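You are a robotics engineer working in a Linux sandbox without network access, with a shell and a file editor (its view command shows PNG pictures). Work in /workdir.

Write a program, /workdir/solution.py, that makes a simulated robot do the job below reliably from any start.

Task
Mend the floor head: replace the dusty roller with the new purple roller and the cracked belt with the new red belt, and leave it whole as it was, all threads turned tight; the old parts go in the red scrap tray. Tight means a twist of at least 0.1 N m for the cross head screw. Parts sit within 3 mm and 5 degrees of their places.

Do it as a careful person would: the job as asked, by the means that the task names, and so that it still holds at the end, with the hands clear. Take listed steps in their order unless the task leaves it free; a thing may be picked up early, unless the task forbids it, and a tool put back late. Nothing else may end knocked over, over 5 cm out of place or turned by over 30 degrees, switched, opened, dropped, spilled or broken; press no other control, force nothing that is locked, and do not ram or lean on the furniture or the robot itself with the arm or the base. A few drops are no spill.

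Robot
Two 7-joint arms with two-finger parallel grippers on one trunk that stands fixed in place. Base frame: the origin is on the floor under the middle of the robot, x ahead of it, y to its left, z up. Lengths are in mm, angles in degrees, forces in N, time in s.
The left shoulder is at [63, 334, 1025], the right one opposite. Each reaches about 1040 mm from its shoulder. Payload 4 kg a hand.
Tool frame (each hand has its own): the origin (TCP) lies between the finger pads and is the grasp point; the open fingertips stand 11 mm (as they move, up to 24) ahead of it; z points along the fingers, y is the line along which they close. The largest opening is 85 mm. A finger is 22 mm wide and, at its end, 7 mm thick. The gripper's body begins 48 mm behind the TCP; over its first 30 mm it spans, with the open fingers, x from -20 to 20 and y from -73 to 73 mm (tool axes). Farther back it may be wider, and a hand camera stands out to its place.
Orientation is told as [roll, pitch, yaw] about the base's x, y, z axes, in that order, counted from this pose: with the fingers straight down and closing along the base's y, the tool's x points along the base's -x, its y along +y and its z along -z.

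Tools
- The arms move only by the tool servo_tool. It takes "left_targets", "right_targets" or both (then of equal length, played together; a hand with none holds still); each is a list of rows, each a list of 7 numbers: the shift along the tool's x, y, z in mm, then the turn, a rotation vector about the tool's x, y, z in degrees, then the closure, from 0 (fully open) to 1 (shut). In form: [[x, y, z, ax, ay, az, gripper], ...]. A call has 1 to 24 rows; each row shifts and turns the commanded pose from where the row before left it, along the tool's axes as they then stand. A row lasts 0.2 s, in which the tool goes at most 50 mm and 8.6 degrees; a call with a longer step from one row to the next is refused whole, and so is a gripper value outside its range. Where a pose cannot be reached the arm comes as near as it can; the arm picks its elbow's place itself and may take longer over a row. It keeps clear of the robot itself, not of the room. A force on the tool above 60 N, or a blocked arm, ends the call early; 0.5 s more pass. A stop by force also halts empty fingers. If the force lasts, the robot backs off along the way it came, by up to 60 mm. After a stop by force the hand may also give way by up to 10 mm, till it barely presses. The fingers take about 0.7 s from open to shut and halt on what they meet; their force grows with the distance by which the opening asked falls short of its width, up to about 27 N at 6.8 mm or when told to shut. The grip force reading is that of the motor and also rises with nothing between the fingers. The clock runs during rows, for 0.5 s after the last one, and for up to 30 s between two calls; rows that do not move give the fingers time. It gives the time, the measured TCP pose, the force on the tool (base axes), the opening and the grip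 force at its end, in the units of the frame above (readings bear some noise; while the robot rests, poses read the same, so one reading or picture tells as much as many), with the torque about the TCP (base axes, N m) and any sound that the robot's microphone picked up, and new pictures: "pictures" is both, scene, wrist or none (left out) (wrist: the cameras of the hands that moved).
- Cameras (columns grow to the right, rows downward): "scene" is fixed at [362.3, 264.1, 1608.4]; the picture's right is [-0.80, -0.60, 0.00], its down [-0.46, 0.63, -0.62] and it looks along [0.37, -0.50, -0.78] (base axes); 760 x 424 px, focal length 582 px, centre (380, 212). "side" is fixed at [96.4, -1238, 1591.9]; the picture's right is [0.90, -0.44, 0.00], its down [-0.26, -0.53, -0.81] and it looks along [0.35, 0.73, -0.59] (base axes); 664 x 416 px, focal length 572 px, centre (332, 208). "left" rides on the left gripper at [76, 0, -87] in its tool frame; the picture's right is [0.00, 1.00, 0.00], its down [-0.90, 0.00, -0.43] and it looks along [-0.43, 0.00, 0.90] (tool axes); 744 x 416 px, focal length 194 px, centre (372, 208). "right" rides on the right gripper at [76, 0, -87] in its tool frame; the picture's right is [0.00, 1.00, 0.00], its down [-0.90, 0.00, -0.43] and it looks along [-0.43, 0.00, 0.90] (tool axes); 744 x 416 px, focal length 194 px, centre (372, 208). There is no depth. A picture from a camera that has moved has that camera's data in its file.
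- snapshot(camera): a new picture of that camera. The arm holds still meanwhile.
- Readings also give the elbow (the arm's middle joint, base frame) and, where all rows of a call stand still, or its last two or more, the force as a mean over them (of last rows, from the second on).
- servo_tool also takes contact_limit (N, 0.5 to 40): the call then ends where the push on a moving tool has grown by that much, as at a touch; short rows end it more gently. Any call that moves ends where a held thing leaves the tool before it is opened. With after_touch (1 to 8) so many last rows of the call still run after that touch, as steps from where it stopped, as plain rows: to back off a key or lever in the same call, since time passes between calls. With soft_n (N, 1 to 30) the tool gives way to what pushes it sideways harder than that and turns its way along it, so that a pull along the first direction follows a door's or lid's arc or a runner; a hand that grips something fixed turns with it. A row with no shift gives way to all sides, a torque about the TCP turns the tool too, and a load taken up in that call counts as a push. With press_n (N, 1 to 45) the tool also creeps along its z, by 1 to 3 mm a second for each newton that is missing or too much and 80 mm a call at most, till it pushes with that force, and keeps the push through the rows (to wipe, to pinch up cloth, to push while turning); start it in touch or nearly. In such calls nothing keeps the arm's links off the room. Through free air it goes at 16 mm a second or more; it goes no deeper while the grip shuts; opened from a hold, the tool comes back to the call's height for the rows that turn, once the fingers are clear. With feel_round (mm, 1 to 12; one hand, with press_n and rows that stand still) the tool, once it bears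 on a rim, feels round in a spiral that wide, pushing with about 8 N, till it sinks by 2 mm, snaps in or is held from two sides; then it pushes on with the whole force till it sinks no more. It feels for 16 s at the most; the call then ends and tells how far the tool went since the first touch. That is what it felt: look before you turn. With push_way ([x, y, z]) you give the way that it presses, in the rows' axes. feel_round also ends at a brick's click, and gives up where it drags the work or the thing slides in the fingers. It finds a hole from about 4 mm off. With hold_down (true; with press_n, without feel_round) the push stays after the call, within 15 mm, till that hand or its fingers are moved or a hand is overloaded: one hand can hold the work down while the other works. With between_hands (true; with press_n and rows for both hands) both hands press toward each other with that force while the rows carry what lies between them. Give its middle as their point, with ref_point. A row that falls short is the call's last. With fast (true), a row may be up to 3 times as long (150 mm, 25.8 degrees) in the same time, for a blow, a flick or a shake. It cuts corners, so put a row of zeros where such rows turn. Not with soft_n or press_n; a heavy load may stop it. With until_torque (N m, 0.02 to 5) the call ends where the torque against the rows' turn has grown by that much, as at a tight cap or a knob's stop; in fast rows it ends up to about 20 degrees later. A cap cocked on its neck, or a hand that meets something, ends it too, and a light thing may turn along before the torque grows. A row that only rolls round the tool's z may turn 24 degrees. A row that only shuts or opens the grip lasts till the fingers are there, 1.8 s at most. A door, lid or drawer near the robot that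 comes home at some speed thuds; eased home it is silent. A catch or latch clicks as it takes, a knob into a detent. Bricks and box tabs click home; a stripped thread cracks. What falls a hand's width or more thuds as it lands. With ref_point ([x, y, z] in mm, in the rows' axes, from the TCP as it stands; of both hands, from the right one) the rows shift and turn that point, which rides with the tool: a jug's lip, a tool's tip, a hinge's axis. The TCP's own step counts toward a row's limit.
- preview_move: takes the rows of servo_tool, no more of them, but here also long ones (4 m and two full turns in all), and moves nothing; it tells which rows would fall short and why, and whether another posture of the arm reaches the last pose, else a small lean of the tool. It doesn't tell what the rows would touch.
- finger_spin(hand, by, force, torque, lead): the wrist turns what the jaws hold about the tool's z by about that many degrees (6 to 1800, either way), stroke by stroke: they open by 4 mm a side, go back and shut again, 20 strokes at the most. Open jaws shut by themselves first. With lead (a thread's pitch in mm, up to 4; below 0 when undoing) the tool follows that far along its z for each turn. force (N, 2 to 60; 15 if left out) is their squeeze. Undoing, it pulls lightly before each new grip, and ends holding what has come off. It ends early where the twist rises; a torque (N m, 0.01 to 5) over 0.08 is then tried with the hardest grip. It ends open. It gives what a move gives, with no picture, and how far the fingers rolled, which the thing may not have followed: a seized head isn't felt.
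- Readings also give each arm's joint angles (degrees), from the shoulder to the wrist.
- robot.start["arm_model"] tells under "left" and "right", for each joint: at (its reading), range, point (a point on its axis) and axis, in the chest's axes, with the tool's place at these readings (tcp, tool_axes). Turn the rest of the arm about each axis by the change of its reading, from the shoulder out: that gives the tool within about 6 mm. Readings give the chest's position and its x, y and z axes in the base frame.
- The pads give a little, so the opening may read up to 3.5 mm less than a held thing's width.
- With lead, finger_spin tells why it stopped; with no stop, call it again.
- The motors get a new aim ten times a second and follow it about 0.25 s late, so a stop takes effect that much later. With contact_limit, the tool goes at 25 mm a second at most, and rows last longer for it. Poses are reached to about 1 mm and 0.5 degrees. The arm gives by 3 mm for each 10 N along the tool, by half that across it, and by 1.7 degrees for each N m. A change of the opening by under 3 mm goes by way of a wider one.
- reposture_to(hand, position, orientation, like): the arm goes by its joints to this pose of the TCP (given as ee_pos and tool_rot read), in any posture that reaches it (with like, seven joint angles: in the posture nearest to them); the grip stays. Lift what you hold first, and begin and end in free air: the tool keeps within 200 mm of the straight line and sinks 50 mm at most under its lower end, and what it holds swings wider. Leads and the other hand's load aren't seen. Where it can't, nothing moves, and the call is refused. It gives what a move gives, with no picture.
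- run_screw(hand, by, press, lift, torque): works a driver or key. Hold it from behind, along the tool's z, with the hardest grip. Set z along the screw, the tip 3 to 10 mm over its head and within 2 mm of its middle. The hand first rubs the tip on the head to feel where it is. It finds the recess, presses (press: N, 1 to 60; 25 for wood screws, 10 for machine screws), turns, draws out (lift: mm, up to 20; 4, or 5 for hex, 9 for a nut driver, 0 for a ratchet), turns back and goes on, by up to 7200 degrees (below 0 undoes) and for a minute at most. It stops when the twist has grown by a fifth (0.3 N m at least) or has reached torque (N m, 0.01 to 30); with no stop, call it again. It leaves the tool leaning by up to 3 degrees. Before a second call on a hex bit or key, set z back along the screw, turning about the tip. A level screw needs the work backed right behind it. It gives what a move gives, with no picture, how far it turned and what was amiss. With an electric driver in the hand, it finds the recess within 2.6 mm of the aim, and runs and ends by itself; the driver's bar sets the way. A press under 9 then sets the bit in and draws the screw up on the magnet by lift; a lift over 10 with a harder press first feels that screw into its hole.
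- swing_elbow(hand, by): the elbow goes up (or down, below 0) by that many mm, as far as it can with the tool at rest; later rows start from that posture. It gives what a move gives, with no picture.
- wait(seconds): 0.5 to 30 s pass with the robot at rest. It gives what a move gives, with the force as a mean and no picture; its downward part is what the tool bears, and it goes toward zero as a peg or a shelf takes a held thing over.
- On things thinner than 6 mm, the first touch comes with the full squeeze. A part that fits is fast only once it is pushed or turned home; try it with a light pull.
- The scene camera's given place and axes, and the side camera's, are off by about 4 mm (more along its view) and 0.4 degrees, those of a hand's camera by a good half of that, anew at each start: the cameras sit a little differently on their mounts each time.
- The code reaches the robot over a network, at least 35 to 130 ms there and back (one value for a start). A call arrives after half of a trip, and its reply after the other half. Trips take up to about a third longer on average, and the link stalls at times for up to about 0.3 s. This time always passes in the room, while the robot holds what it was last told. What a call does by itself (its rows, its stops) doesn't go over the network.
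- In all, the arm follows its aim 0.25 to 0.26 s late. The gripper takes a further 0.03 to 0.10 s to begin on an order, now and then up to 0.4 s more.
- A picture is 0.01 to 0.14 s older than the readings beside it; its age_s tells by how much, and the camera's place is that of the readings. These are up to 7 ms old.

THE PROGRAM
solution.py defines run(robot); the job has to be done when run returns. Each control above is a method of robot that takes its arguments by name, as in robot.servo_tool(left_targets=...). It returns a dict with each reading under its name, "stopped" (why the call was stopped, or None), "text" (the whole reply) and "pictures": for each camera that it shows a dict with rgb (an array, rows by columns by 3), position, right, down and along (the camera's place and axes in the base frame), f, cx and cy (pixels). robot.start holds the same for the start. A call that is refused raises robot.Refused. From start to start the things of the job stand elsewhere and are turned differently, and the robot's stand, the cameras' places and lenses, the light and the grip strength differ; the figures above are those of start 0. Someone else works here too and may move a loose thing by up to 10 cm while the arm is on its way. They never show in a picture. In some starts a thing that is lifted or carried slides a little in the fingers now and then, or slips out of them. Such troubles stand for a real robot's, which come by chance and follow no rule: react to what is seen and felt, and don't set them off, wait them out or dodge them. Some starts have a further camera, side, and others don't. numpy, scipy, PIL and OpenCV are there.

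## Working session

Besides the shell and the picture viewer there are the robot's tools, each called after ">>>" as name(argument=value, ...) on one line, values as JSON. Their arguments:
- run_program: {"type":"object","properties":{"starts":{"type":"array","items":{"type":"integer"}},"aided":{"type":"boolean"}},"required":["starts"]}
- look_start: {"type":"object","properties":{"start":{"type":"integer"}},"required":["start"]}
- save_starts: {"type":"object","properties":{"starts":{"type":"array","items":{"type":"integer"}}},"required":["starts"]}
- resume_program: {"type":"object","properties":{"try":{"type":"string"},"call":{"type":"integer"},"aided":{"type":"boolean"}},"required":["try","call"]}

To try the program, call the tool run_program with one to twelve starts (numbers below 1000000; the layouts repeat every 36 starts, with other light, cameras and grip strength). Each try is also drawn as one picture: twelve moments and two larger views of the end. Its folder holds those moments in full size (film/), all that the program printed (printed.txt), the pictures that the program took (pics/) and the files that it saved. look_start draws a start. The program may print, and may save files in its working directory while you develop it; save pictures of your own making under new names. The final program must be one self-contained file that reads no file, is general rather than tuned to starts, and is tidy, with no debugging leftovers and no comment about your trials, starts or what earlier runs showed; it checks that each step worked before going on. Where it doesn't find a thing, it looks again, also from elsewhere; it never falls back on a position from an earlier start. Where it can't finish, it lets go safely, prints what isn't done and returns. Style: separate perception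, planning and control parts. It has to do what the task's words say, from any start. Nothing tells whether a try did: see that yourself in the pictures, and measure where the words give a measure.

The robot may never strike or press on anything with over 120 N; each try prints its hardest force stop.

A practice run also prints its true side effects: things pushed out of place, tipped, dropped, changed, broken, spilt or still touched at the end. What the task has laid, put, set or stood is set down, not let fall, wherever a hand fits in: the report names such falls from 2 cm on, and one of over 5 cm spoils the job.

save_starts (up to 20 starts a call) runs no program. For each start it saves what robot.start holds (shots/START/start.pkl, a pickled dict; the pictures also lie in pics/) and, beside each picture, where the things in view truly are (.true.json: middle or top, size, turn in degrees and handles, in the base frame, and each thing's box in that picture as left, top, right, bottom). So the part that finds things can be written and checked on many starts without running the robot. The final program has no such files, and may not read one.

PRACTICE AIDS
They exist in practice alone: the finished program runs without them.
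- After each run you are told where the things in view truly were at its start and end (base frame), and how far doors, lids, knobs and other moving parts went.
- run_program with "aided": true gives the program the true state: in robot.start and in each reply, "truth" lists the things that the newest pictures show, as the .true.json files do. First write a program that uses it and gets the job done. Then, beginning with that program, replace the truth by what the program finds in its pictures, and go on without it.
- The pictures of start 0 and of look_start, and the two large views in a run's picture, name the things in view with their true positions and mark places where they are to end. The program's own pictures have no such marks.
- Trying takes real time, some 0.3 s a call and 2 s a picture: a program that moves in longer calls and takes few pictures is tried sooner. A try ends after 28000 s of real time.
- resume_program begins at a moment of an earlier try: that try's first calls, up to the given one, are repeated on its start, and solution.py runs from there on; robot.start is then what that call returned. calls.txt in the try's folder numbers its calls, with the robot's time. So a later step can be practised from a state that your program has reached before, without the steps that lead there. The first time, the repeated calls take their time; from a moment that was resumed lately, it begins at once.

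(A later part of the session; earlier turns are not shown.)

```bash
cd /workdir; sed -n 228,272p runs/093_start216/log.txt | cut -c1-330; cat src/e_control.py
```

```text
208 r 1  659.5,-587.7,761.8   0.1,0.1,179.9 F 0,1.1,0.2 M 0.01,-0.01,0.01 w 43.6  J -24,62,-2,55,2,62,22
209 r 6  659.9,-587.7,805.8   0.1,0.1,179.9 F -0.4,0.7,-0.1 M -0.01,0.01,0 w 43.6  J -24,59,-2,53,2,66,22
STEP 7 fit the new roller call 209 t 421.0 real 438
210 r 23  558.9,-294.6,867.3   -0.7,-2.9,20.1 F -1,-0.1,0.2 M 0,0.03,-0.01 w 43.6  J 28,38,39,95,-30,54,-138
211 r 1  558.9,-294.6,867.2   -0.7,-2.8,20.1 F 0.4,0.1,-0.1 M 0,0,0.03 w 85.3  J 28,38,39,95,-30,54,-137
212 VIEW 42 right
213 r 5  553.2,-178.8,867.7   -0.6,-2.9,29.8 F -0.6,0.3,-0.6 M -0.02,0.02,0.02 w 85.3  J 39,39,37,91,-28,55,-143
214 VIEW 43 right
SPOT new roller [ 513.  -278.1  738. ] [ -0.   0. 178.] | T 
216 r 1  553.2,-179,867.8   -0.6,-2.9,29.8 F 0.6,-0.4,-0.6 M -0.01,0,0 w 49.9  J 39,39,37,91,-28,55,-143
217 r 24  502.6,-250.4,838.4   6.4,11.8,-150.8 F -0.4,0.1,0 M -0.01,0.01,-0.03 w 49.9  J 6,28,-8,116,17,23,0
218 r 10  485.8,-273.1,827.3   16.8,0,-91.8 F -0.2,0.3,0 M 0.01,0.03,-0.01 w 49.9  J -2,28,-15,123,42,16,37
219 VIEW 44 right
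220 r 7 c 494.7,-274.1,799.8   16.8,0.1,-91.9 F 0.5,0.1,-0.8 M -0.01,-0.01,0.01 w 49.9  J 2,32,-8,123,46,11,34
221 r 5 c 498.4,-273.6,782.1   16.7,0,-91.9 F 0.1,-0.4,0.6 M 0,0,-0.05 w 49.9  J 6,34,-4,123,47,7,32
222 r 7 c 508.7,-274.3,755.9   16.7,0,-91.8 F 0.2,-0.1,0.5 M -0.02,0.01,0.01 w 49.9  J 10,39,1,122,48,2,30
223 r 2  508.8,-274.3,756.1   16.8,0,-91.8 F 0.9,0,0.3 M -0.04,0,0.02 w 36.9  J 10,39,1,122,48,2,30
224 r 14 c 508.1,-274.2,801.3   16.8,0,-91.9 F -0.8,1,-1.8 M -0.02,0,-0.02 w 36.9  J 0,33,-11,121,45,13,35
225 VIEW 45 right
GAUGE new roller [ 513.1 -277.1  784.5] [  4.2  -0.3 178.1] d [ 0.3 -0.9  1. ] [-0.1 -2.5  0. ] 0.64 187 | T 
226 r 24  610.5,-146.7,838.6   -6.4,5.5,132.9 F 0.2,0.1,-0.8 M -0.01,-0.05,-0.01 w 36.9  J 25,42,10,84,-6,45,-60
227 r 19  682.7,-56.5,865.8   -0.6,-2.9,37.2 F 0,-0.8,-1.1 M 0,-0.01,0.03 w 36.9  J 34,59,32,45,-28,77,-154
228 VIEW 46 right
229 r 7  640.4,37.2,872.8   -1.8,-7.7,45.8 F -1.3,-0.4,-1.1 M 0.01,-0.01,-0.05 w 36.9  J 43,56,30,52,-27,68,-152
230 VIEW 47 right
SPOT belt cover [644.7 -40.4 747.1] [0.  0.  0.2] | T 
231 preview right hand would fall short: row 2, 4, 5 (row 2: joint 7 at its end (1 is at the shoulder); short by 5.0 mm and 3.0 degrees; another posture of the arm reaches the last pose) 5
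232 preview right hand would fall short: row 4 (row 4: joint 7 at its end (1 is at the shoulder); short by 0.0 mm and 7.0 degrees; another posture of the arm reaches the last pose) 5
233 preview right hand would fall short: row 2, 3, 4, 5 (row 2: joint 7 at its end (1 is at the shoulder); short by 9.0 mm and 5.0 degrees; another posture of the arm reaches the last pose) 5
234 preview right hand would fall short: row 4 (row 4: joint 7 at its end (1 is at the shoulder); short by 0.0 mm and 9.0 degrees; another posture of the arm reaches the last pose) 5
235 preview right hand would fall short: row 2, 3, 4, 5 (row 2: joint 7 at its end (1 is at the shoulder); short by 15.0 mm and 7.0 degrees; another posture of the arm reaches the last pose) 5
236 preview right hand would fall short: row 4 (row 4: joint 7 at its end (1 is at the shoulder); short by 2.0 mm and 3.0 degrees; another posture of the arm reaches the last pose) 5
237 preview right hand would fall short: row 2, 3, 4, 5 (row 2: joint 7 at its end (1 is at the shoulder); short by 9.0 mm and 4.0 degrees; another posture of the arm reaches the last pose) 5
238 preview right hand would fall short: row 2, 3, 4, 5 (row 2: joint 7 at its end (1 is at the shoulder); short by 19.0 mm and 8.0 degrees; another posture of the arm reaches the last pose) 5
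SETBACK there is no room for the new roller
239 r 0 s 640.4,37.1,872.7   -1.8,-7.7,45.8 F -0.2,0.9,-1.7 M -0.03,-0.01,-0.01 w 36.9  J 43,56,30,52,-27,68,-152
240 l 3  431.5,398.6,1048.9   0.2,-0.1,90 F 0,0.5,0.1 M 0,0.01,0.02 w 44.6  J 2,10,15,95,-2,75,103
241 VIEW 48 right
GAUGE new roller [646.7  42.9 857. ] [  1.3 -19.1 -45. ] d [0.2 3.6 0.7] [ 0.6  4.5 -0.2] 0.56 156 | T 
242 r 4  677.4,58.8,865.4   -0.9,-3,45.5 F -0.4,0.4,-0.8 M 0.02,0,-0.03 w 36.9  J 35,71,30,16,-28,90,-162
243 VIEW 49 right
244 r 7  681.6,-55.7,866.2   -0.6,-3.1,37.3 F 0.4,-0.3,-1.2 M 0.03,0.04,-0.02 w 36.9  J 33,59,30,46,-27,76,-154
245 VIEW 50 right
SPOT belt cover [644.7 -40.7 747.3] [0.  0.  0.1] | T 
246 preview right hand would fall short: row 2, 3, 4, 5 (row 2: joint 7 at its end (1 is at the shoulder); short by 15.0 mm and 5.0 degrees; another posture of the arm reaches the last pose) 5
# ======================================================================================
# Control
# ======================================================================================

# grip is the held thing's pose in the tool frame.
Load = namedtuple("Load", "kind grip width")


class Setback(Exception):
    """A step did not work; it may be tried again."""


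class Stuck(Setback):
    """A gripped thing does not come away."""


class FellShort(Setback):
    """An arm has not got to a pose."""


class Link:
    """The robot with its newest readings."""

    def __init__(self, robot):
        self.robot = robot
        self.reply = robot.start

    def ask(self, control, **arguments):
        try:
            return getattr(self.robot, control)(**arguments)
        except self.robot.Refused as refusal:
            raise Setback(f"the robot refused a call ({refusal})") from None

    def act(self, control, **arguments):
        self.reply = self.ask(control, **arguments)
        return self.reply


class Hand:
    """One arm. Its rows are relative to the commanded pose, so that pose is tracked as the aim."""

    def __init__(self, link, side):
        self.link, self.side = link, side
        self.mount_fix, self.base_fix = np.eye(4), np.eye(4)
        self.aim = self.pose
        self.closure = 1 - min(self.width, FULL_OPENING) / FULL_OPENING
        self.load = None
        self.strained = False

    def reading(self, name):
        return np.array(self.link.reply[f"{self.side}_{name}"], float)

    @property
    def pose(self):
        roll, pitch, yaw = self.reading("tool_rot")
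        return self.base_fix @ shift(*self.reading("ee_pos")) @ turn(z=yaw) @ turn(y=pitch) @ turn(x=roll) @ DOWN

    @property
    def width(self):
        return max(float(self.reading("gripper_width")), 0.0)

    @property
    def load_pose(self):
        return self.pose @ self.load.grip

    @load_pose.setter
    def load_pose(self, pose):
        self.load = self.load._replace(grip=inv(self.pose) @ pose)

    @property
    def lost_load(self):
        return self.load is not None and self.width < 0.5 * self.load.width

    @property
    def pinching(self):
        """Whether the fingers hold a belt by the edge, with its loop facing the hand."""
        return self.holds(BELT) and abs(self.load.grip[2, 1]) > 0.7

    def holds(self, *kinds):
        return self.load is not None and any(self.load.kind is kind for kind in kinds)

    def body(self):
        """The hand and its load as boxes in the tool frame."""
        return hand_boxes(self.width) + (moved(self.load.kind.solids, self.load.grip) if self.load else [])

    def holding_at(self, pose):
        """The tool pose that brings the load to a pose."""
        return pose @ inv(self.load.grip)

    def rows(self, poses):
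        moves = [inv(a) @ b for a, b in zip([self.aim] + poses, poses)]
        return {f"{self.side}_targets": [[*map(float, place(move)), *map(float, rotvec(move)), float(self.closure)]
                                         for move in moves]}

    def path(self, targets, pace, swing):
        legs = [steps(a, b, pace, swing) for a, b in zip((self.aim,) + targets, targets) if max(apart(a, b)) > 0.01]
        return list(itertools.chain(*legs)) or [targets[-1]]

    def reaches(self, *targets):
        preview = self.link.ask("preview_move", **self.rows(self.path(targets, 250, 45)))
        return "every row is in reach" in preview["text"]

    def play(self, poses, **options):
        """Run up to 24 rows; tell whether they were ended early."""
        start = self.aim
        reply = self.link.act("servo_tool", **self.rows(poses), **options)
        stopped, text = bool(reply["stopped"]), reply["text"]
        if "on the row's line" in text:
            line = [pose for a, b in zip([start] + poses, poses) for pose in [a] + steps(a, b, 0.2, 0.2)]
            self.aim = min(line, key=lambda pose: np.hypot(*apart(pose, self.pose)))
        elif stopped or "out of reach" in text or "press_n" in options:
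            self.aim, self.strained = self.pose, "press_n" in options
        elif self.strained:
            self.aim, self.strained = self.pose, False
        else:
            self.aim = poses[-1]
        if self.load and ("left the tool" in text or self.lost_load):
            raise Setback(f"the {self.load.kind.name} slipped out of the fingers")
        if "out of reach" in text:
            raise FellShort(f"the {self.side} arm fell short of a pose")
        if stopped and not options:
            raise Setback(f"the {self.side} arm was stopped ({reply['stopped']})")
        return stopped

    def move(self, *targets, pace=40.0, swing=8.0, touch=None, opening=None, settle=2):
        """Go through poses at a pace in mm a row; with touch (N), stop at a contact and tell whether there was one."""
        if opening is not None:
            self.closure = 1 - opening / FULL_OPENING
        poses = self.path(targets, pace, swing)
        poses += [poses[-1]] * settle
        options = {"contact_limit": touch} if touch else {}
        return any(self.play(poses[i:i + 24], **options) for i in range(0, len(poses), 24))

    def shove(self, x=0.0, y=0.0, z=0.0, **options):
        """Move along the base's axes."""
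        return self.move(shift(x, y, z) @ self.aim, **options)

    def home_in(self, *targets, point=(0.0, 0.0, FINGERTIP), **options):
        """Go through poses one by one, each time taking out what a point of the tool has missed its place by."""
        for target in targets:
            self.aim = shift(*(apply(self.pose, point) - apply(self.aim, point))) @ self.aim
            if self.move(target, settle=1, **options):
                return True
        return False

    def push(self, way, force, poses, **options):
        """Keep up a push in a direction while going through poses."""
        return self.play(poses, press_n=force, push_way=[*map(float, self.aim[:3, :3].T @ way)], **options)

    def press(self, force, rows, swivel=0.0, **options):
        """Push down for some rows, each of which may turn the tool about the vertical."""
        poses = [shift(*place(self.aim)) @ turn(z=swivel * (row + 1)) @ attitude(self.aim) for row in range(rows)]
        return self.push((0, 0, -1), force, poses, **options)

    def reposture(self, pose, joints):
        """Go by the joints to an upright pose, in the posture nearest to some joint angles."""
        self.link.act("reposture_to", hand=self.side, position=[*map(float, place(pose))],
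                      orientation=[0.0, 0.0, float(heading(pose @ DOWN))], like=joints)
        self.aim = self.pose

    def grip(self, kind, pose, width):
        """Shut the fingers on a thing of a known width."""
        self.move(self.aim, opening=0, settle=1)
        if not -min(3.5, width / 2) < self.width - width < 3.5:
            raise Setback(f"the fingers missed the {kind.name}")
        self.load = Load(kind, inv(self.pose) @ pose, self.width)

    def spread(self, opening):
        """Set the opening of empty fingers."""
        if not self.load and abs(self.width - min(opening, FULL_OPENING)) > 1:
            self.move(self.aim, opening=min(opening, FULL_OPENING), settle=0)

    def release(self, opening):
        self.load = None
        self.spread(opening)
```

```bash
cd /workdir; cat src/d_planning.py
```

```text
# ======================================================================================
# Planning
# ======================================================================================

# tool is the tool's pose in the thing's frame; cost ranks grasps that are equally clear.
# cant is the angle by which the pads meet the thing askew, and by which they then set it straight.
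Grasp = namedtuple("Grasp", "tool opening width cost cant", defaults=[0])

SHOULDERS = {"left": np.array([60.0, 330.0, 1025.0]), "right": np.array([60.0, -330.0, 1025.0])}
WRIST = np.array([0.0, 0.0, -309.5])
ARM_LENGTH = 728.0
CELL = 3.0
MAP_CORNER = np.array([-190.0, -420.0])
MAP_CELLS = (145, 300)
CLUTTER_HEIGHT = 22.0
PLATE_HOLD = 29.5
ROLLER_HOLD = 9.0
BELT_HOLD = (10, -9.5)
BELT_WORKSPACE = box((-68, 68), (101, 145), (-60, 0))


def overreach(side, tool):
    return max(norm(apply(tool, WRIST) - SHOULDERS[side]) - ARM_LENGTH, 0.0)


def eased(side, tool):
    """A tool pose, leant towards the shoulder if the arm is too short for it."""
    axis = np.cross(SHOULDERS[side] - apply(tool, WRIST), tool[:3, 2])
    angle = 1.1 * np.degrees(overreach(side, tool) / norm(WRIST))
    return shift(*place(tool)) @ turn(*axis * angle / norm(axis)) @ attitude(tool)


def raised(side, tool, level):
    """A tool pose, brought up to a level if it is lower."""
    return eased(side, shift(z=level - tool[2, 3]) @ tool) if tool[2, 3] < level else tool


def skin(boxes, spacing=14.0):
    """Points all over the faces of boxes."""
    points = []
    for solid in boxes:
        axes = [np.linspace(-1, 1, 2 + int(2 * half / spacing)) for half in solid.half]
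        grid = np.stack(np.meshgrid(*axes), -1).reshape(-1, 3)
        points.append(apply(solid.pose, grid[np.abs(grid).max(1) == 1] * solid.half))
    return np.concatenate(points)


def distance(points, solid):
    """The least distance of points from a box; below zero inside it."""
    beyond = np.abs(apply(inv(solid.pose), points)) - solid.half
    return (norm(np.maximum(beyond, 0), axis=1) + np.minimum(beyond.max(1), 0)).min()


@functools.cache
def hand_sweep(opening):
    return np.concatenate([skin(hand_boxes(opening)) - (0, 0, back) for back in (0, 30, 60)])


def approach(tool, opening):
    """Points of the hand on its way to a grasp."""
    return apply(tool, hand_sweep(opening))


class Bench:
    """What is known of the work place: the head, the things about it and the bare table."""

    def __init__(self, head):
        self.head = head
        self.table = head[2, 3] - HEAD_HEIGHT
        self.fixtures = moved(HEAD.solids, head)
        self.things = {}
        self.fallen = set()
        self.failed_grasps = []
        self.room = np.zeros(MAP_CELLS)
        self.depth = 155.0

    def note(self, kind, pose):
        self.things[kind.name] = kind, pose
        if kind is BELT:
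            self.depth = max(self.depth, (inv(self.head) @ pose)[0, 3] + BELT.solids[0].half[0])

    def forget(self, kind):
        del self.things[kind.name]
        self.fallen.discard(kind.name)

    def note_fall(self, kind, pose):
        self.note(kind, shift(z=self.table - pose[2, 3]) @ pose)
        self.fallen.add(kind.name)

    def pose(self, kind):
        return self.things.get(kind.name, (kind, None))[1]

    def map_table(self, views, middle, radius):
        """Note which cells of the table round a point are bare, and how far each is from the nearest that is not."""
        cells = np.moveaxis(np.indices(MAP_CELLS), 0, -1) * CELL + MAP_CORNER
        points = apply(self.head, np.dstack([cells, np.full(MAP_CELLS, -HEAD_HEIGHT)]))
        near, before = norm((points - middle)[..., :2], axis=2) < radius, self.room > 0
        bare = np.where(near, bare_table(views, points, self.fixtures, before), before)
        bare[0] = False
        self.room = CELL * (ndimage.distance_transform_edt(bare) - ndimage.distance_transform_edt(~bare))

    def room_at(self, points):
        cells = (apply(inv(self.head), points)[..., :2] - MAP_CORNER) / CELL
        return ndimage.map_coordinates(self.room, np.moveaxis(cells, -1, 0), order=1)

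    def solids(self, without=None):
        return self.fixtures + [solid for kind, pose in self.things.values() if kind is not without
                                for solid in moved(kind.solids, pose)]

    def screens(self, kind):
        """What may hide a thing; a fallen one may lie in the open head."""
        if kind.name in self.fallen:
            return moved(OPEN_HEAD_WALLS, self.head)
        return self.solids(kind)

    def beside_head(self):
        """The things that lie where others are laid aside."""
        return [kind for kind, pose in self.things.values() if (inv(self.head) @ pose)[1, 3] > 150]

    def in_channel(self, roller):
        """Whether a roller lies so deep in the head that no fingers fit beside it."""
        x, y, z = apply(inv(self.head @ ROLLER_SEAT) @ roller, ROLLER_MIDDLE) - ROLLER_MIDDLE
        return abs(x) < 12 and abs(y) < 30 and z < 16

    def in_tray(self, kind):
        spine = corners(kind.solids[0]) * (kind.solids[0].half > 20)
        return np.all(np.abs(apply(inv(self.pose(TRAY)) @ self.pose(kind), spine)) < (125, 45, 35))

    def backdrop(self):
        """The space behind the head and behind any place of the new belt, where leaflets lean, is kept out of."""
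        return box((0, 200), (-900, 900), (0, 330), self.head @ shift(self.depth, 0, -HEAD_HEIGHT) @ turn(y=14))

    def clearance(self, points, without=None):
        return min(distance(points, solid) for solid in self.solids(without) + [self.backdrop()])

    def route(self, side, start, goal, body):
        """Poses that lead up, across and down to a goal, no higher than the things on the way call for."""
        points, routes = skin(body, 25), []
        for height, detour in itertools.product(range(60, 340, 20), (False, True)):
            stops = [raised(side, end, self.table + height) for end in (start, goal)]
            if detour:
                _, y, z = (place(stops[0]) + place(stops[1])) / 2
                stops[1:1] = [shift(self.head[0, 3] - 70, y, z) @ attitude(end) for end in stops]
            tools = stops[:1] + [tool for a, b in zip(stops, stops[1:]) for tool in steps(a, b, 20, 10)]
            swept = np.concatenate([apply(tool, points) for tool in tools])
            gaps = [distance(swept, solid) for solid in self.solids() + [self.backdrop()]]
            gaps = np.array([*gaps, swept[:, 2].min() - self.table - CLUTTER_HEIGHT])
            risk = np.maximum(12 - gaps, 0).sum() + 3 * np.maximum(5 - gaps, 0).sum()
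            risk += 12 * max(overreach(side, tool) for tool in tools)
            routes.append((risk + height / 40 + detour / 4, stops + [goal]))
            if not risk:
                break
        return min(routes, key=lambda route: route[0])[1]

    def vantage(self, point, body):
        """A clear pose of the right hand from which its camera looks down on a point."""
        points, (ahead, across, _) = skin(body, 25), point - SHOULDERS["right"]
        bearing = np.degrees(np.arctan2(across, ahead))
        for back, height in itertools.product(range(30, 300, 50), (230, 280, 330, 380)):
            tool = (shift(*point[:2], self.table + height) @ turn(z=bearing) @ shift(x=-back) @ turn(y=-back / 10)
                    @ turn(z=max(20 - bearing, 15)) @ DOWN @ shift(*-CAMERA_ON_HAND))
            if not overreach("right", tool) and self.clearance(apply(tool, points)) > 20:
                break
        return tool

    def allows(self, tool, opening):
        """Whether the right hand can be at a pose without overreaching or sinking into the table."""
        lowest = min(corners(solid)[:, 2].min() for solid in moved(hand_boxes(opening), tool))
        return not overreach("right", tool) and tool[2, 2] < -0.2 and lowest > self.table - 10

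    def ranked(self, kind, pose, grasps):
        """The grasps in reach of the right hand, the clearest and cheapest first."""
        def worth(grasp):
            tool = pose @ grasp.tool
            points = approach(tool, grasp.opening)
            gap = self.clearance(points, kind)
            room = self.room_at(points[points[:, 2] < self.table + CLUTTER_HEIGHT]).min(initial=4)
            repeats = sum(np.exp(-np.hypot(*apart(tool, failed @ turn(z=flip))) / 25)
                          for failed in self.failed_grasps for flip in (0, 180))
            freedom = min(gap, 8) / 2 + 2 * min(gap - 2, 0) + np.clip(min(room, 4 * room), -12, 4)
            return freedom - grasp.cost - 5 * repeats

        possible = (grasp for grasp in grasps if self.allows(pose @ grasp.tool, grasp.opening))
        return sorted(possible, key=worth, reverse=True)

    def meetings(self, tools, giver):
        """Those tool poses that keep a taking hand clear of the giving one and of the bench, the clearest first."""
        def gap(tool):
            points = apply(tool, skin(hand_boxes(28)[8:]))
            return min(self.clearance(points), *(distance(points, solid) for solid in giver))

        return sorted((tool for tool in tools if gap(tool) > 5), key=gap, reverse=True)

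    def parking(self, kind, grip):
        """Poses on the bare table beside the head where the right hand can leave a thing, the best first."""
        def footprint(solid):
            return skin([Box(solid.pose, solid.half * (np.abs(solid.pose[2, :3]) < 0.7))], 10)

        solids = self.solids(kind) + moved([BELT_WORKSPACE], self.head)
        taken = cKDTree(np.concatenate([footprint(solid) for solid in solids])[:, :2])
        x, y = np.mgrid[-170:131:10, 180:421:10].reshape(2, -1)
        spots, places = apply(self.head, np.c_[x, y, np.full(len(x), -HEAD_HEIGHT)]), []
        liking = -np.abs(x + 40) / 10 - y / 10
        for yaw in range(-180, 180, 180 if kind is ROLLER else 15):
            pose = turn(z=heading(self.head) + yaw) @ rest_for(kind, grip)
            points = spots[:, None] + footprint(moved(kind.solids, pose)[0])
            room = np.minimum(self.room_at(points), 145 - apply(inv(self.head), points)[..., 0]).min(1)
            for i in np.flatnonzero(room > 3):
                gap = taken.query(points[i, :, :2], distance_upper_bound=60)[0].min()
                if gap > 14:
                    worth = min(room[i], 20) + min(gap, 50) - abs(yaw) / 15 + liking[i]
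                    places.append((worth, shift(*spots[i]) @ pose))
        places.sort(key=lambda entry: -entry[0])
        hand, tried = apply(inv(grip), skin(hand_boxes(50))), []
        for _, pose in places:
            fresh = all(np.abs((pose - other) * [50, 50, 50, 1]).max() > 15 for other in tried)
            leaving, fetching = shift(20, 20, 100) @ pose @ inv(grip), shift(*apply(pose, (0, 0, 100))) @ DOWN
            if fresh and not overreach("right", leaving) and not overreach("right", fetching):
                tried.append(pose)
                if self.clearance(apply(pose, hand), kind) > 8 and self.allows(pose @ inv(grip), 50):
                    yield pose

    def tray_places(self, kind, grip, aside, now):
        """Poses of a held thing lengthwise in the tray, some way aside from its middle; the lesser turn first."""
        tray, rest = self.pose(TRAY), rest_for(kind, grip)
        spot = tray @ turn(z=0 if tray[0, 0] > 0 else 180) @ shift(0, aside, 4)
        centred = shift(x=-(rest @ kind.solids[0].pose)[0, 3]) @ rest
        return sorted((spot @ turn(z=yaw) @ centred for yaw in (0, 180)), key=lambda pose: apart(pose, now)[1])

    def plate_would_bar_belt(self):
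        """Whether the sole plate, once it is moved back, stands in the way of the best grasps of the new belt."""
        pose, plate = self.pose(BELT), moved(PLATE.solids, self.head @ PLATE_REST)[0]
        return any(distance(approach(pose @ grasp.tool, grasp.opening), plate) < 12
                   for grasp in self.ranked(BELT, pose, belt_grasps(pose))[:3])


def rest_for(kind, grip):
    """The way of lying that leaves the hand most upright, but for the cover: the one nearest to standing."""
    if kind is COVER:
        return next((rest for rest in COVER_TILTS if (rest @ inv(grip))[2, 2] < -0.22), COVER_TILTS[-1])
    return min(kind.rests, key=lambda rest: (rest @ inv(grip))[2, 2] + rest[2, 3] / 100)


def in_place(offset):
    """Whether a part that sits at an offset from its place is near enough."""
    gap, angle = apart(offset, np.eye(4))
    return gap < 2.4 and angle < 4


def canted(angle):
    """The move of the tool that leans it sideways about its fingertips."""
    return shift(z=FINGERTIP - 4) @ turn(x=angle) @ shift(z=4 - FINGERTIP)


def belt_grasps(pose):
    """On the faces of a belt that stands. One that lies flat is taken across its loop, or by one run of it."""
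    grasps = []
    for pitch, yaw in itertools.product((0, -5, 5, -10, 10, -20, 20, -30, 30), (180, 0)):
        fingers = (shift(z=11 * abs(np.sin(np.radians(pitch)))) @ turn(y=pitch) @ turn(z=yaw) @ DOWN
                   @ shift(z=-FINGERTIP))
        if abs(pose[2, 1]) < 0.7:
            upright = turn(x=0 if pose[2, 2] > 0 else 180)
            for (x, z), cant in itertools.product((BELT_HOLD, (-15, -9), (-22, 5), (0, 2), (20, 0)), (0, -12, 12)):
                cost = abs(pitch) / 10 + abs(cant) / 8 + 3 * (yaw == 0 or (x, z) != BELT_HOLD)
                grasps.append(Grasp(upright @ shift(x, 0, z) @ fingers @ canted(cant), 20, BELT_WIDTH, cost, cant))
            continue
        level = turn(x=-90 * np.sign(pose[2, 1]))
        for (x, width, play), cant in itertools.product(((-28, 31, 11), (36, 19, 11), (42, 18, 7)), (0, -9, 9)):
            tool = level @ shift(x, 0, abs(cant) / 5 - 7) @ fingers @ canted(cant)
            cost = abs(pitch) / 12 + abs(cant) * width / 150 + (play < 10)
            grasps.append(Grasp(tool, width + play, width, cost, cant))
        for x, side, lean in itertools.product((-19, -5, 10, 24), (-1, 1), (-11, -8, -4, 0, 10, 20)):
            run = level @ shift(x, side * (11.2 - 0.105 * x), abs(lean) / 5 - 7) @ turn(z=-6 * side)
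            cant = lean * side * (1 if yaw == 0 else -1)
            opening, cost = 10 - x / 10 + abs(lean) / 10, 1.3 + x / 15 + abs(pitch) / 12 + abs(lean) / 8
            grasps.append(Grasp(run @ fingers @ canted(cant), opening, BELT_THICKNESS, cost, cant))
    return grasps


def fit_for_pulleys(grip):
    """Whether a belt is held so that the fingers pass between the pulleys."""
    x, _, z = apply(inv(grip), (0, 0, FINGERTIP))
    return grip[2, 2] < -0.92 and abs(x - BELT_HOLD[0]) < 5 and -14 < z < 0


def belt_end_holds(end):
    """Tool poses on the faces of the belt's small end (1) or big end (-1), slanted to leave its upper run free."""
    return [shift(35 if end > 0 else -30) @ turn(y=130 * end) @ turn(z=yaw) @ DOWN @ shift(z=-FINGERTIP)
            for yaw in (0, 180)]


def unrolled(pose):
    """A roller's pose without its roll, and how far its square end blocks are from level."""
    roll = np.degrees(np.arctan2(-pose[2, 0], pose[2, 2]))
    return pose @ turn(y=-roll), (roll + 45) % 90 - 45


def roller_grasps(pose):
    """Best round the roller's middle, leaning with its end blocks as far as the table allows."""
    level, roll = unrolled(pose)
    square = np.clip(roll, -17, 17)
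    leans = square, -17, -8, 0, 8, 17
    return [Grasp(inv(pose) @ level @ shift(y=ROLLER_HOLD + y) @ turn(y=lean) @ turn(x=pitch) @ turn(z=yaw) @ DOWN
                  @ shift(z=-18.5), 50, ROLLER_WIDTH, abs(lean - square) / 2 + abs(pitch) / 2 + abs(y) / 4 + yaw / 90)
            for y, lean, pitch, yaw in itertools.product((0, -45, 45), leans, (0, -25, 25), (90, 270))]


def fit_for_slots(grip):
    """Whether a roller is held square, near its middle and with its end blocks level."""
    return abs(unrolled(DOWN @ grip)[1]) < 10 and abs(grip[2, 1]) < 0.25 and abs(inv(grip)[1, 3] - ROLLER_HOLD) < 30


def plate_grasps(_):
    """Across the handle, so deep that the fingertips feel the plate."""
    return [Grasp(shift(z=PLATE_HOLD - 2) @ turn(z=90) @ DOWN @ canted(cant), 32, 16, cant, cant)
            for cant in (0, 1.5, 3)]


def cover_grasps(pose):
    """Across the handle. A cover that has fallen over is taken by the handle's ends, or else by an end wall."""
    if pose[2, 2] > 0.8:
        return [Grasp(shift(z=27.5) @ turn(z=yaw) @ DOWN @ canted(cant), 28, 12, cost + abs(cant), cant)
                for yaw, cost in ((180, 0), (0, 6)) for cant in (0, -12, 12)]

    def fingers(slant):
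        return turn(x=slant) @ turn(z=-90 * np.sign(slant)) @ DOWN @ shift(z=-FINGERTIP)

    return ([Grasp(shift(z=16.8) @ fingers(slant) @ shift(z=7), 52, 38, abs(slant) / 20)
             for slant in (-75, -65, -55, 55, 65, 75)]
            + [Grasp(shift(x, -13, -28) @ fingers(slant) @ shift(z=4), 18, 2.5, 10 + abs(slant) / 15)
               for x in (-66.5, 66.5) for slant in (90, 120, 145, -145)])


def driver_grasps(_):
    return [Grasp(turn(y=-55) @ DOWN @ shift(z=-6), 70, 42, 0)]
```

```bash
cd /workdir; cat src/x_dev.py; cat mk.py; sed -n 1,151p src/b_shapes.py
```

```text
# ---------------- dev only
import pickle as _pk, time as _tm, traceback as _tb, base64 as _b64, zlib as _zl
np.set_printoptions(precision=1, suppress=True, linewidth=200)
_D=dict(n=0,views=[],truth=None,job=None)
def note(*a):
    with open('log.txt','a') as f: print(*a,file=f)
_ask=Link.ask
def _ask2(self,control,**k):
    try: r=_ask(self,control,**k)
    except Setback as e: note('REFUSED',control,e); raise
    _D['n']+=1
    if control=='snapshot':
        _D['truth']=r.get('truth'); _D['pic']=r['pictures'][k['camera']]
    elif control=='preview_move':
        if 'every row is in reach' not in r['text']: note(_D['n'],'preview',r['text'][:260].replace('\n',' '),len(list(k.values())[0]))
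    else:
        s='left' if 'left_targets' in k else 'right'
        ex=[l for l in r['text'].split('\n') if not l.startswith(('left_','right_','chest','t:','right joints allow','stops so','left joints allow'))]
        ex=' / '.join(ex).replace('stopped in row','row').replace(' (right hand)','').replace("the force on the tool changed by as much as was asked; the commanded pose now lies on the row's line, as far along as the tool got",'touch')[:200]
        f=lambda v:','.join('%g'%x for x in v)
        note(_D['n'],s[0],len(k.get(s+'_targets',[])),''.join(o[0] for o in k if 'targets' not in o),f(r[s+'_ee_pos']),' ',f(r[s+'_tool_rot']),'F',f(r[s+'_contact_force']),'M',f(r[s+'_moment']),'w',r[s+'_gripper_width'],ex,'J',','.join('%d'%x for x in r[s+'_joint angles']))
    return r
Link.ask=_ask2
_look=Handler.look
def _look2(self,hand,at=None):
    v=_look(self,hand,at); p=dict(_D['pic']); i=len(_D['views']); _D['views'].append(0)
    cv2.imwrite('v%03d.png'%i,p.pop('rgb')[...,::-1])
    with open('views.pkl','ab') as f: _pk.dump(dict(pic=p,side=hand.side,mount=hand.mount_fix,base=hand.base_fix,blockers=[tuple(b) for b in v.blockers],truth=_D['truth'],right=self.right.pose,left=self.left.pose,grip=self.right.load.grip if self.right.load else None,head=self.bench.head if self.bench else None),f)
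    note(_D['n'],'VIEW',i,hand.side); return v
Handler.look=_look2
_NAMES={'sole plate':'grey sole plate','belt cover':'yellow belt cover','new roller':'purple roller','new belt':'red belt','screwdriver':'electric cross screwdriver','scrap tray':'scrap','dusty roller':'dusty roller','cracked belt':'cracked'}
def _tru(kind):
    return ' ; '.join(' '.join(str(t[k]).replace('.0,',',').replace('.0]',']') for k in ('centre','yaw','tilt','pivot','axis') if t.get(k) is not None) for t in _D['truth'] or [] if t['name'].startswith(_NAMES[kind.name]))
_REF={'sole plate':(-30.5,8,6),'belt cover':(0,-2.5,-13),'new roller':(0,13,0),'dusty roller':(0,13,0),'screwdriver':(0,0,-136)}
def _ps(kind,P): return '%s %s'%(apply(P,_REF.get(kind.name,(0,0,0))),rotvec(P))
_spot=Handler.spot
def _spot2(self,kind,views):
    r=_spot(self,kind,views); note('SPOT',kind.name,_ps(kind,self.bench.pose(kind)) if r else None,'| T',_tru(kind)); return r
Handler.spot=_spot2
_fit=in_fingers
def in_fingers(*a,**k):
    r=_fit(*a,**k); _D['fit']=r; return r
_gauge=Handler.gauge
def _gauge2(self,h,*a):
    g=h.load.grip; K=h.load.kind
    try: return _gauge(self,h,*a)
    finally:
        d=inv(g)@h.load.grip; note('GAUGE',K.name,_ps(K,h.load_pose),'d',place(d),rotvec(d),'%.2f %d'%_D['fit'][1:],'| T',_tru(K))
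Handler.gauge=_gauge2
_gd=Job.gauge_driver
def _gd2(self):
    _gd(self); P=self.right.load_pose; note('TIP',apply(inv(self.bench.head)@P,DRIVER_TIP)+[685,-268,780],rotvec(P),'| T',_tru(DRIVER).split(';')[-1])
Job.gauge_driver=_gd2
_KINDS={k.name:k for k in list(globals().values()) if isinstance(k,Kind)}
def _state(job):
    S={k:v for k,v in vars(job).items() if k not in('link','left','right','bench','earlier_views')}
    H={h.side:dict(vars(h),link=None,load=h.load and (h.load.kind.name,*h.load[1:])) for h in (job.left,job.right)}
    B=job.bench and dict(vars(job.bench),things={n:p for n,(k,p) in job.bench.things.items()},fixtures=[tuple(b) for b in job.bench.fixtures])
    return dict(S=S,H=H,B=B,n=_D['n'])
def _restore(job,st):
    vars(job).update(st['S']); _D['n']=st['n']
    for h in (job.left,job.right):
        d=st['H'][h.side]; vars(h).update(d,link=job.link,load=d['load'] and Load(_KINDS[d['load'][0]],*d['load'][1:]))
    B=st['B']; job.bench=Bench(B['head']); vars(job.bench).update(B,things={n:(_KINDS[n],p) for n,p in B['things'].items()},fixtures=[Box(*b) for b in B['fixtures']])
_D['out']=[]
def _sb(self,m): Exception.__init__(self,m); note('SETBACK',m); _D['out'].append('%d:%s'%(_D.get('step',-1),m[4:34]))
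Setback.__init__=_sb
def run(robot):
    job=Job(robot); t0=_tm.time(); out=_D['out']
    _FIRST,_LAST,hook=0,_END,_HOOK
    if robot.start['t']>0:
        _,_FIRST,_LAST,hook,st=min(_STATES,key=lambda s:abs(s[0]-robot.start['t'])); _restore(job,_pk.loads(_zl.decompress(_b64.b64decode(st))))
    S=job.steps()
    if hook: S=globals()[hook](job,S) or []
    i=_FIRST
    for i,(name,step) in list(enumerate(S))[_FIRST:_LAST]:
        _pk.dump(_state(job),open('state%d.pkl'%i,'wb')); note('STEP',i,name,'call',_D['n'],'t',job.link.reply['t'],'real %.0f'%(_tm.time()-t0))
        _D['step']=i
        try: bad=job.attempt(step,_TRIES)
        except Exception: note('CRASH',_tb.format_exc()); print(out,_tb.format_exc()[-100:]); return
        if bad: print('FAILED',out[-2:]); return
    _pk.dump(_state(job),open('state%d.pkl'%(i+1),'wb')); note('END real %.0f'%(_tm.time()-t0)); print('ok',len(out))
import sys,base64,pickle,glob,re,zlib,os
from dv import src
# mk.py last[:hook] tries [run:first:last[:hook]]...
a=(sys.argv[1]+':').split(':'); tries=int(sys.argv[2]); S=[]
for x in sys.argv[3:]:
    r,first,last,hook=(x+':').split(':')[:4]; d=glob.glob(f'runs/{r}')[0] if glob.glob(f'runs/{r}') else glob.glob(f'runs/{r}*')[0]; b=open(f'{d}/state{first}.pkl','rb').read(); n=pickle.loads(b)['n']
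    t=float([l for l in open(d+'/calls.txt') if l.split()[0]==str(n)][0].split()[1])
    S.append((t,int(first),int(last),hook,base64.b64encode(zlib.compress(b)).decode())); print('resume',d[5:],'call',n,'t',t)
open('solution.py','w').write(src(*'abcdefx')+(open('h.py').read() if os.path.exists('h.py') else '')+f'\n_STATES={S!r}\n_END={a[0]};_HOOK={a[1]!r};_TRIES={tries}\n')
compile(open('solution.py').read(),'s','exec')
# ======================================================================================
# Shapes of the things, each in its own frame
# ======================================================================================

Box = namedtuple("Box", "pose half")
Patch = namedtuple("Patch", "colour parts")
# colour gives a thing away, shape is its coloured patches, screens are its parts that may hide them,
# solids stand for it in clearance checks and rests are the poses in which it can lie on a level.
Kind = namedtuple("Kind", "name colour shape screens solids rests")


def box(x, y, z, frame=np.eye(4)):
    low, high = np.sort([x, y, z]).T
    return Box(frame @ shift(*(low + high) / 2), (high - low) / 2)


def moved(boxes, pose):
    return [Box(pose @ solid.pose, solid.half) for solid in boxes]


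def corners(solid):
    return apply(solid.pose, np.array(list(itertools.product((-1, 1), repeat=3))) * solid.half)


def rounded(half_x, half_y, radius, z):
    """The corners of an upright prism with rounded edges."""
    angles = np.radians(np.arange(7.5, 360, 15))
    ring = np.c_[np.cos(angles), np.sin(angles)]
    ring = np.sign(ring) * [half_x - radius, half_y - radius] + radius * ring
    return np.array([[*point, height] for height in z for point in ring])


FULL_OPENING = 85.0
FINGERTIP = 24.0
CAMERA_ON_HAND = np.array([76.0, 0.0, -87.0])


def hand_boxes(opening):
    """The hand in its tool frame; the fingers come first."""
    half, back = opening / 2, 13 * (opening / FULL_OPENING) ** 3
    knuckle = np.array([half + 20, -16 - back])
    link = np.array([62, -65]) - knuckle
    boxes = []
    for side in (turn(), turn(z=180)):
        boxes += [box((-11, 11), (half, half + 7), (18 - back, FINGERTIP - back), side),
                  box((-11, 11), (half, half + 13), (-12 - back, 18 - back), side),
                  box((-19, 19), (half, half + 23), (-50, -12 - back), side),
                  box((-15, 15), (0, norm(link)), (-22, 4),
                      side @ shift(0, *knuckle) @ turn(x=np.degrees(np.arctan2(link[1], link[0]))))]
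    return boxes + [box((-18, 18), (-45, 45), (-90, -54)), box((-37, 37), (-45, 45), (-90, -65)),
                    box((-45, 45), (-45, 45), (-330, -90)),
                    box((-62, -40), (-18, 18), (-120, -85)), box((45, 100), (-25, 25), (-125, -85)),
                    box((35, 80), (-45, 45), (-175, -125))]


def belt_segments():
    """The belt round its two pulleys: the small one is at +x, and y runs along their axes."""
    sections = []
    for middle, radius, angles in ((-28.3, 15.7, np.linspace(84, 276, 9)), (35.3, 9.0, np.linspace(-84, 84, 6))):
        sections += [[[middle + r * np.cos(angle), y, r * np.sin(angle)]
                      for r in (radius - BELT_THICKNESS, radius) for y in (-BELT_WIDTH / 2, BELT_WIDTH / 2)]
                     for angle in np.radians(angles)]
    return [np.array(a + b) for a, b in zip(sections, sections[1:] + sections[:1])]


def bristle_tufts(row):
    """The tufts of one of the roller's three V-shaped rows: white, yellow, green."""
    along = np.arange(-78.0, 79, 6)
    angles = np.radians(58.5 + 120 * row - 1.5 * np.abs(along))
    return np.c_[15.5 * np.sin(angles), along, 15.5 * np.cos(angles)]


# The head's frame lies in the middle of the housing's top; its y points to the belt, its x to the wheels.
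HEAD_HEIGHT = 60.0
PLATE_SEAT = shift(30.5, -3, 0)
PLATE_REST = shift(66, -18, 6) @ PLATE_SEAT @ turn(y=-1)
COVER_SEAT = shift(0, 124.6, 0)
ROLLER_SEAT = shift(-38, 2.2, -20)
# A roller whose pulley end has not found its slot and lies on top of it.
ROLLER_PERCH = ROLLER_SEAT @ shift(y=-92) @ turn(x=8) @ shift(y=92)
BELT_SEAT = shift(-9.5, 119, -20)
SCREW_HEADS = np.array([[8.0, -86, 8], [56, -72, 8], [56, 63, 8], [8, 80, 8]])
DRIVER_TIP = np.array([0.0, 0.0, -136.0])
BIT_POINT = 1.4
DRIVER_BAR = np.array([0.0, 0.0, -34.0])
ROLLER_MIDDLE = np.array([0.0, 13.0, 0.0])
ROLLER_WIDTH = 37.0
BELT_WIDTH = 9.0
BELT_THICKNESS = 3.1
COVER_HANDLE = box((-19, 19), (-4.5, 6.5), (0, 13.8))
COVER_TILTS = [shift(z=40), shift(z=18) @ turn(x=-90), shift(z=21) @ turn(x=90)]
WHEELS = [box((-22, 22), (-7, 7), (-9, 9), shift(90, y, -16) @ turn(y=angle))
          for y in (-60, 60) for angle in (0, 45, 90, 135)]
OPEN_HEAD_WALLS = [box((-14, 68), (-100, 101), (-60, -1)), box((-68, -62), (-100, 101), (-60, -1))]

PLATE = Kind(
    "sole plate", "red",
    [Patch("red", [corners(box((-42.4, -39.5), (-78.4, 90.6), (5.1, 7)))])],
    [box((-8.5, 8.5), (-23.5, 23.5), (0, 17.5))],
    [box((-99, 38), (-97, 113), (-6, 9)), box((-8, 8), (-23, 23), (0, 17))],
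    [shift(z=HEAD_HEIGHT)])
COVER = Kind(
    "belt cover", "yellow",
    [Patch("yellowish", [corners(solid) for solid in (
        COVER_HANDLE, box((-67.7, 67.7), (-20.3, 18.1), (0, 2.5)), box((-67.7, 67.7), (15.6, 18.1), (-40, 2.5)),
        box((-67.7, -65.2), (-21.3, 18.1), (-40, 2.5)), box((65.2, 67.7), (-21.3, 18.1), (-40, 2.5)))])],
    [],
    [box((-68, 68), (-23, 18), (-40, 3)), COVER_HANDLE],
    [shift(z=40), shift(z=HEAD_HEIGHT)])
HEAD = Kind(
    "floor head", "yellow",
    [Patch("yellowish", [apply(COVER_SEAT, corners(solid))
                         for solid in (box((-67.7, 67.7), (-20.3, 18.1), (-42.4, 2.5)), COVER_HANDLE)]),
     Patch("red", [apply(PLATE_SEAT, part) for part in PLATE.shape[0].parts])],
    [box((-69, 69), (-101, 104), (-50, 1)), box((-9, 9), (90, 113), (0, 8)), box((-69, 69), (95, 104), (0, 5)),
     *moved(PLATE.screens, PLATE_SEAT)],
    [box((-68, 68), (-100, 101), (-60, 0)), box((-56, 50), (101, 126), (-60, -6)),
     box((68, 98), (-53, 53), (-40, -5)), box((68, 140), (-20, 20), (-45, -5)),
     box((-77, 122), (-111, 150), (-75, -51)), *WHEELS],
    [shift(z=HEAD_HEIGHT)])
ROLLER = Kind(
    "new roller", "purple",
    [Patch("purple", [apply(turn(x=90), rounded(12, 12, 12, (-84.6, 84.6)))])],
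    [],
    [box((-17, 17), (-97, 123), (-17, 17))],
    [shift(z=20) @ turn(z=90)])
BELT = Kind(
    "new belt", "red",
    [Patch("red", belt_segments())],
    [],
    [box((-44, 44), (-4.5, 4.5), (-14, 14))],
    [shift(z=4.5) @ turn(x=90), shift(z=12.4) @ turn(y=6.3), shift(z=21)])
DRIVER = Kind(
    "screwdriver", "red",
    [Patch("red", [np.vstack([rounded(20, 20.3, 5.4, (-20, 81)), rounded(17, 17.3, 2, (-23, 84))])])],
    [],
    [box((-21, 21), (-21, 21), (-48, 84)), box((-3, 3), (-3, 3), (-136, -48))],
    [shift(z=142)])
DRIVER_STAND = box((-35, 35), (-50, 50), (-142, -72))
# The old parts have no telling colour; they show as what has changed since an earlier picture.
OLD_ROLLER = ROLLER._replace(name="dusty roller", colour="changed",
                             shape=[Patch("changed", [apply(turn(x=90), rounded(14, 14, 14, (-123, 97)))])])
OLD_BELT = BELT._replace(name="cracked belt", colour="changed", shape=[Patch("changed", belt_segments())])
TRAY = Kind(
    "scrap tray", "red",
    [Patch("red", [np.vstack([rounded(127.5, 55, 8, (24,)), rounded(124.5, 52, 8, (0,))])])],
    [],
    [box((-128, 128), (-55, 55), (0, 24))],
    [shift()])
```

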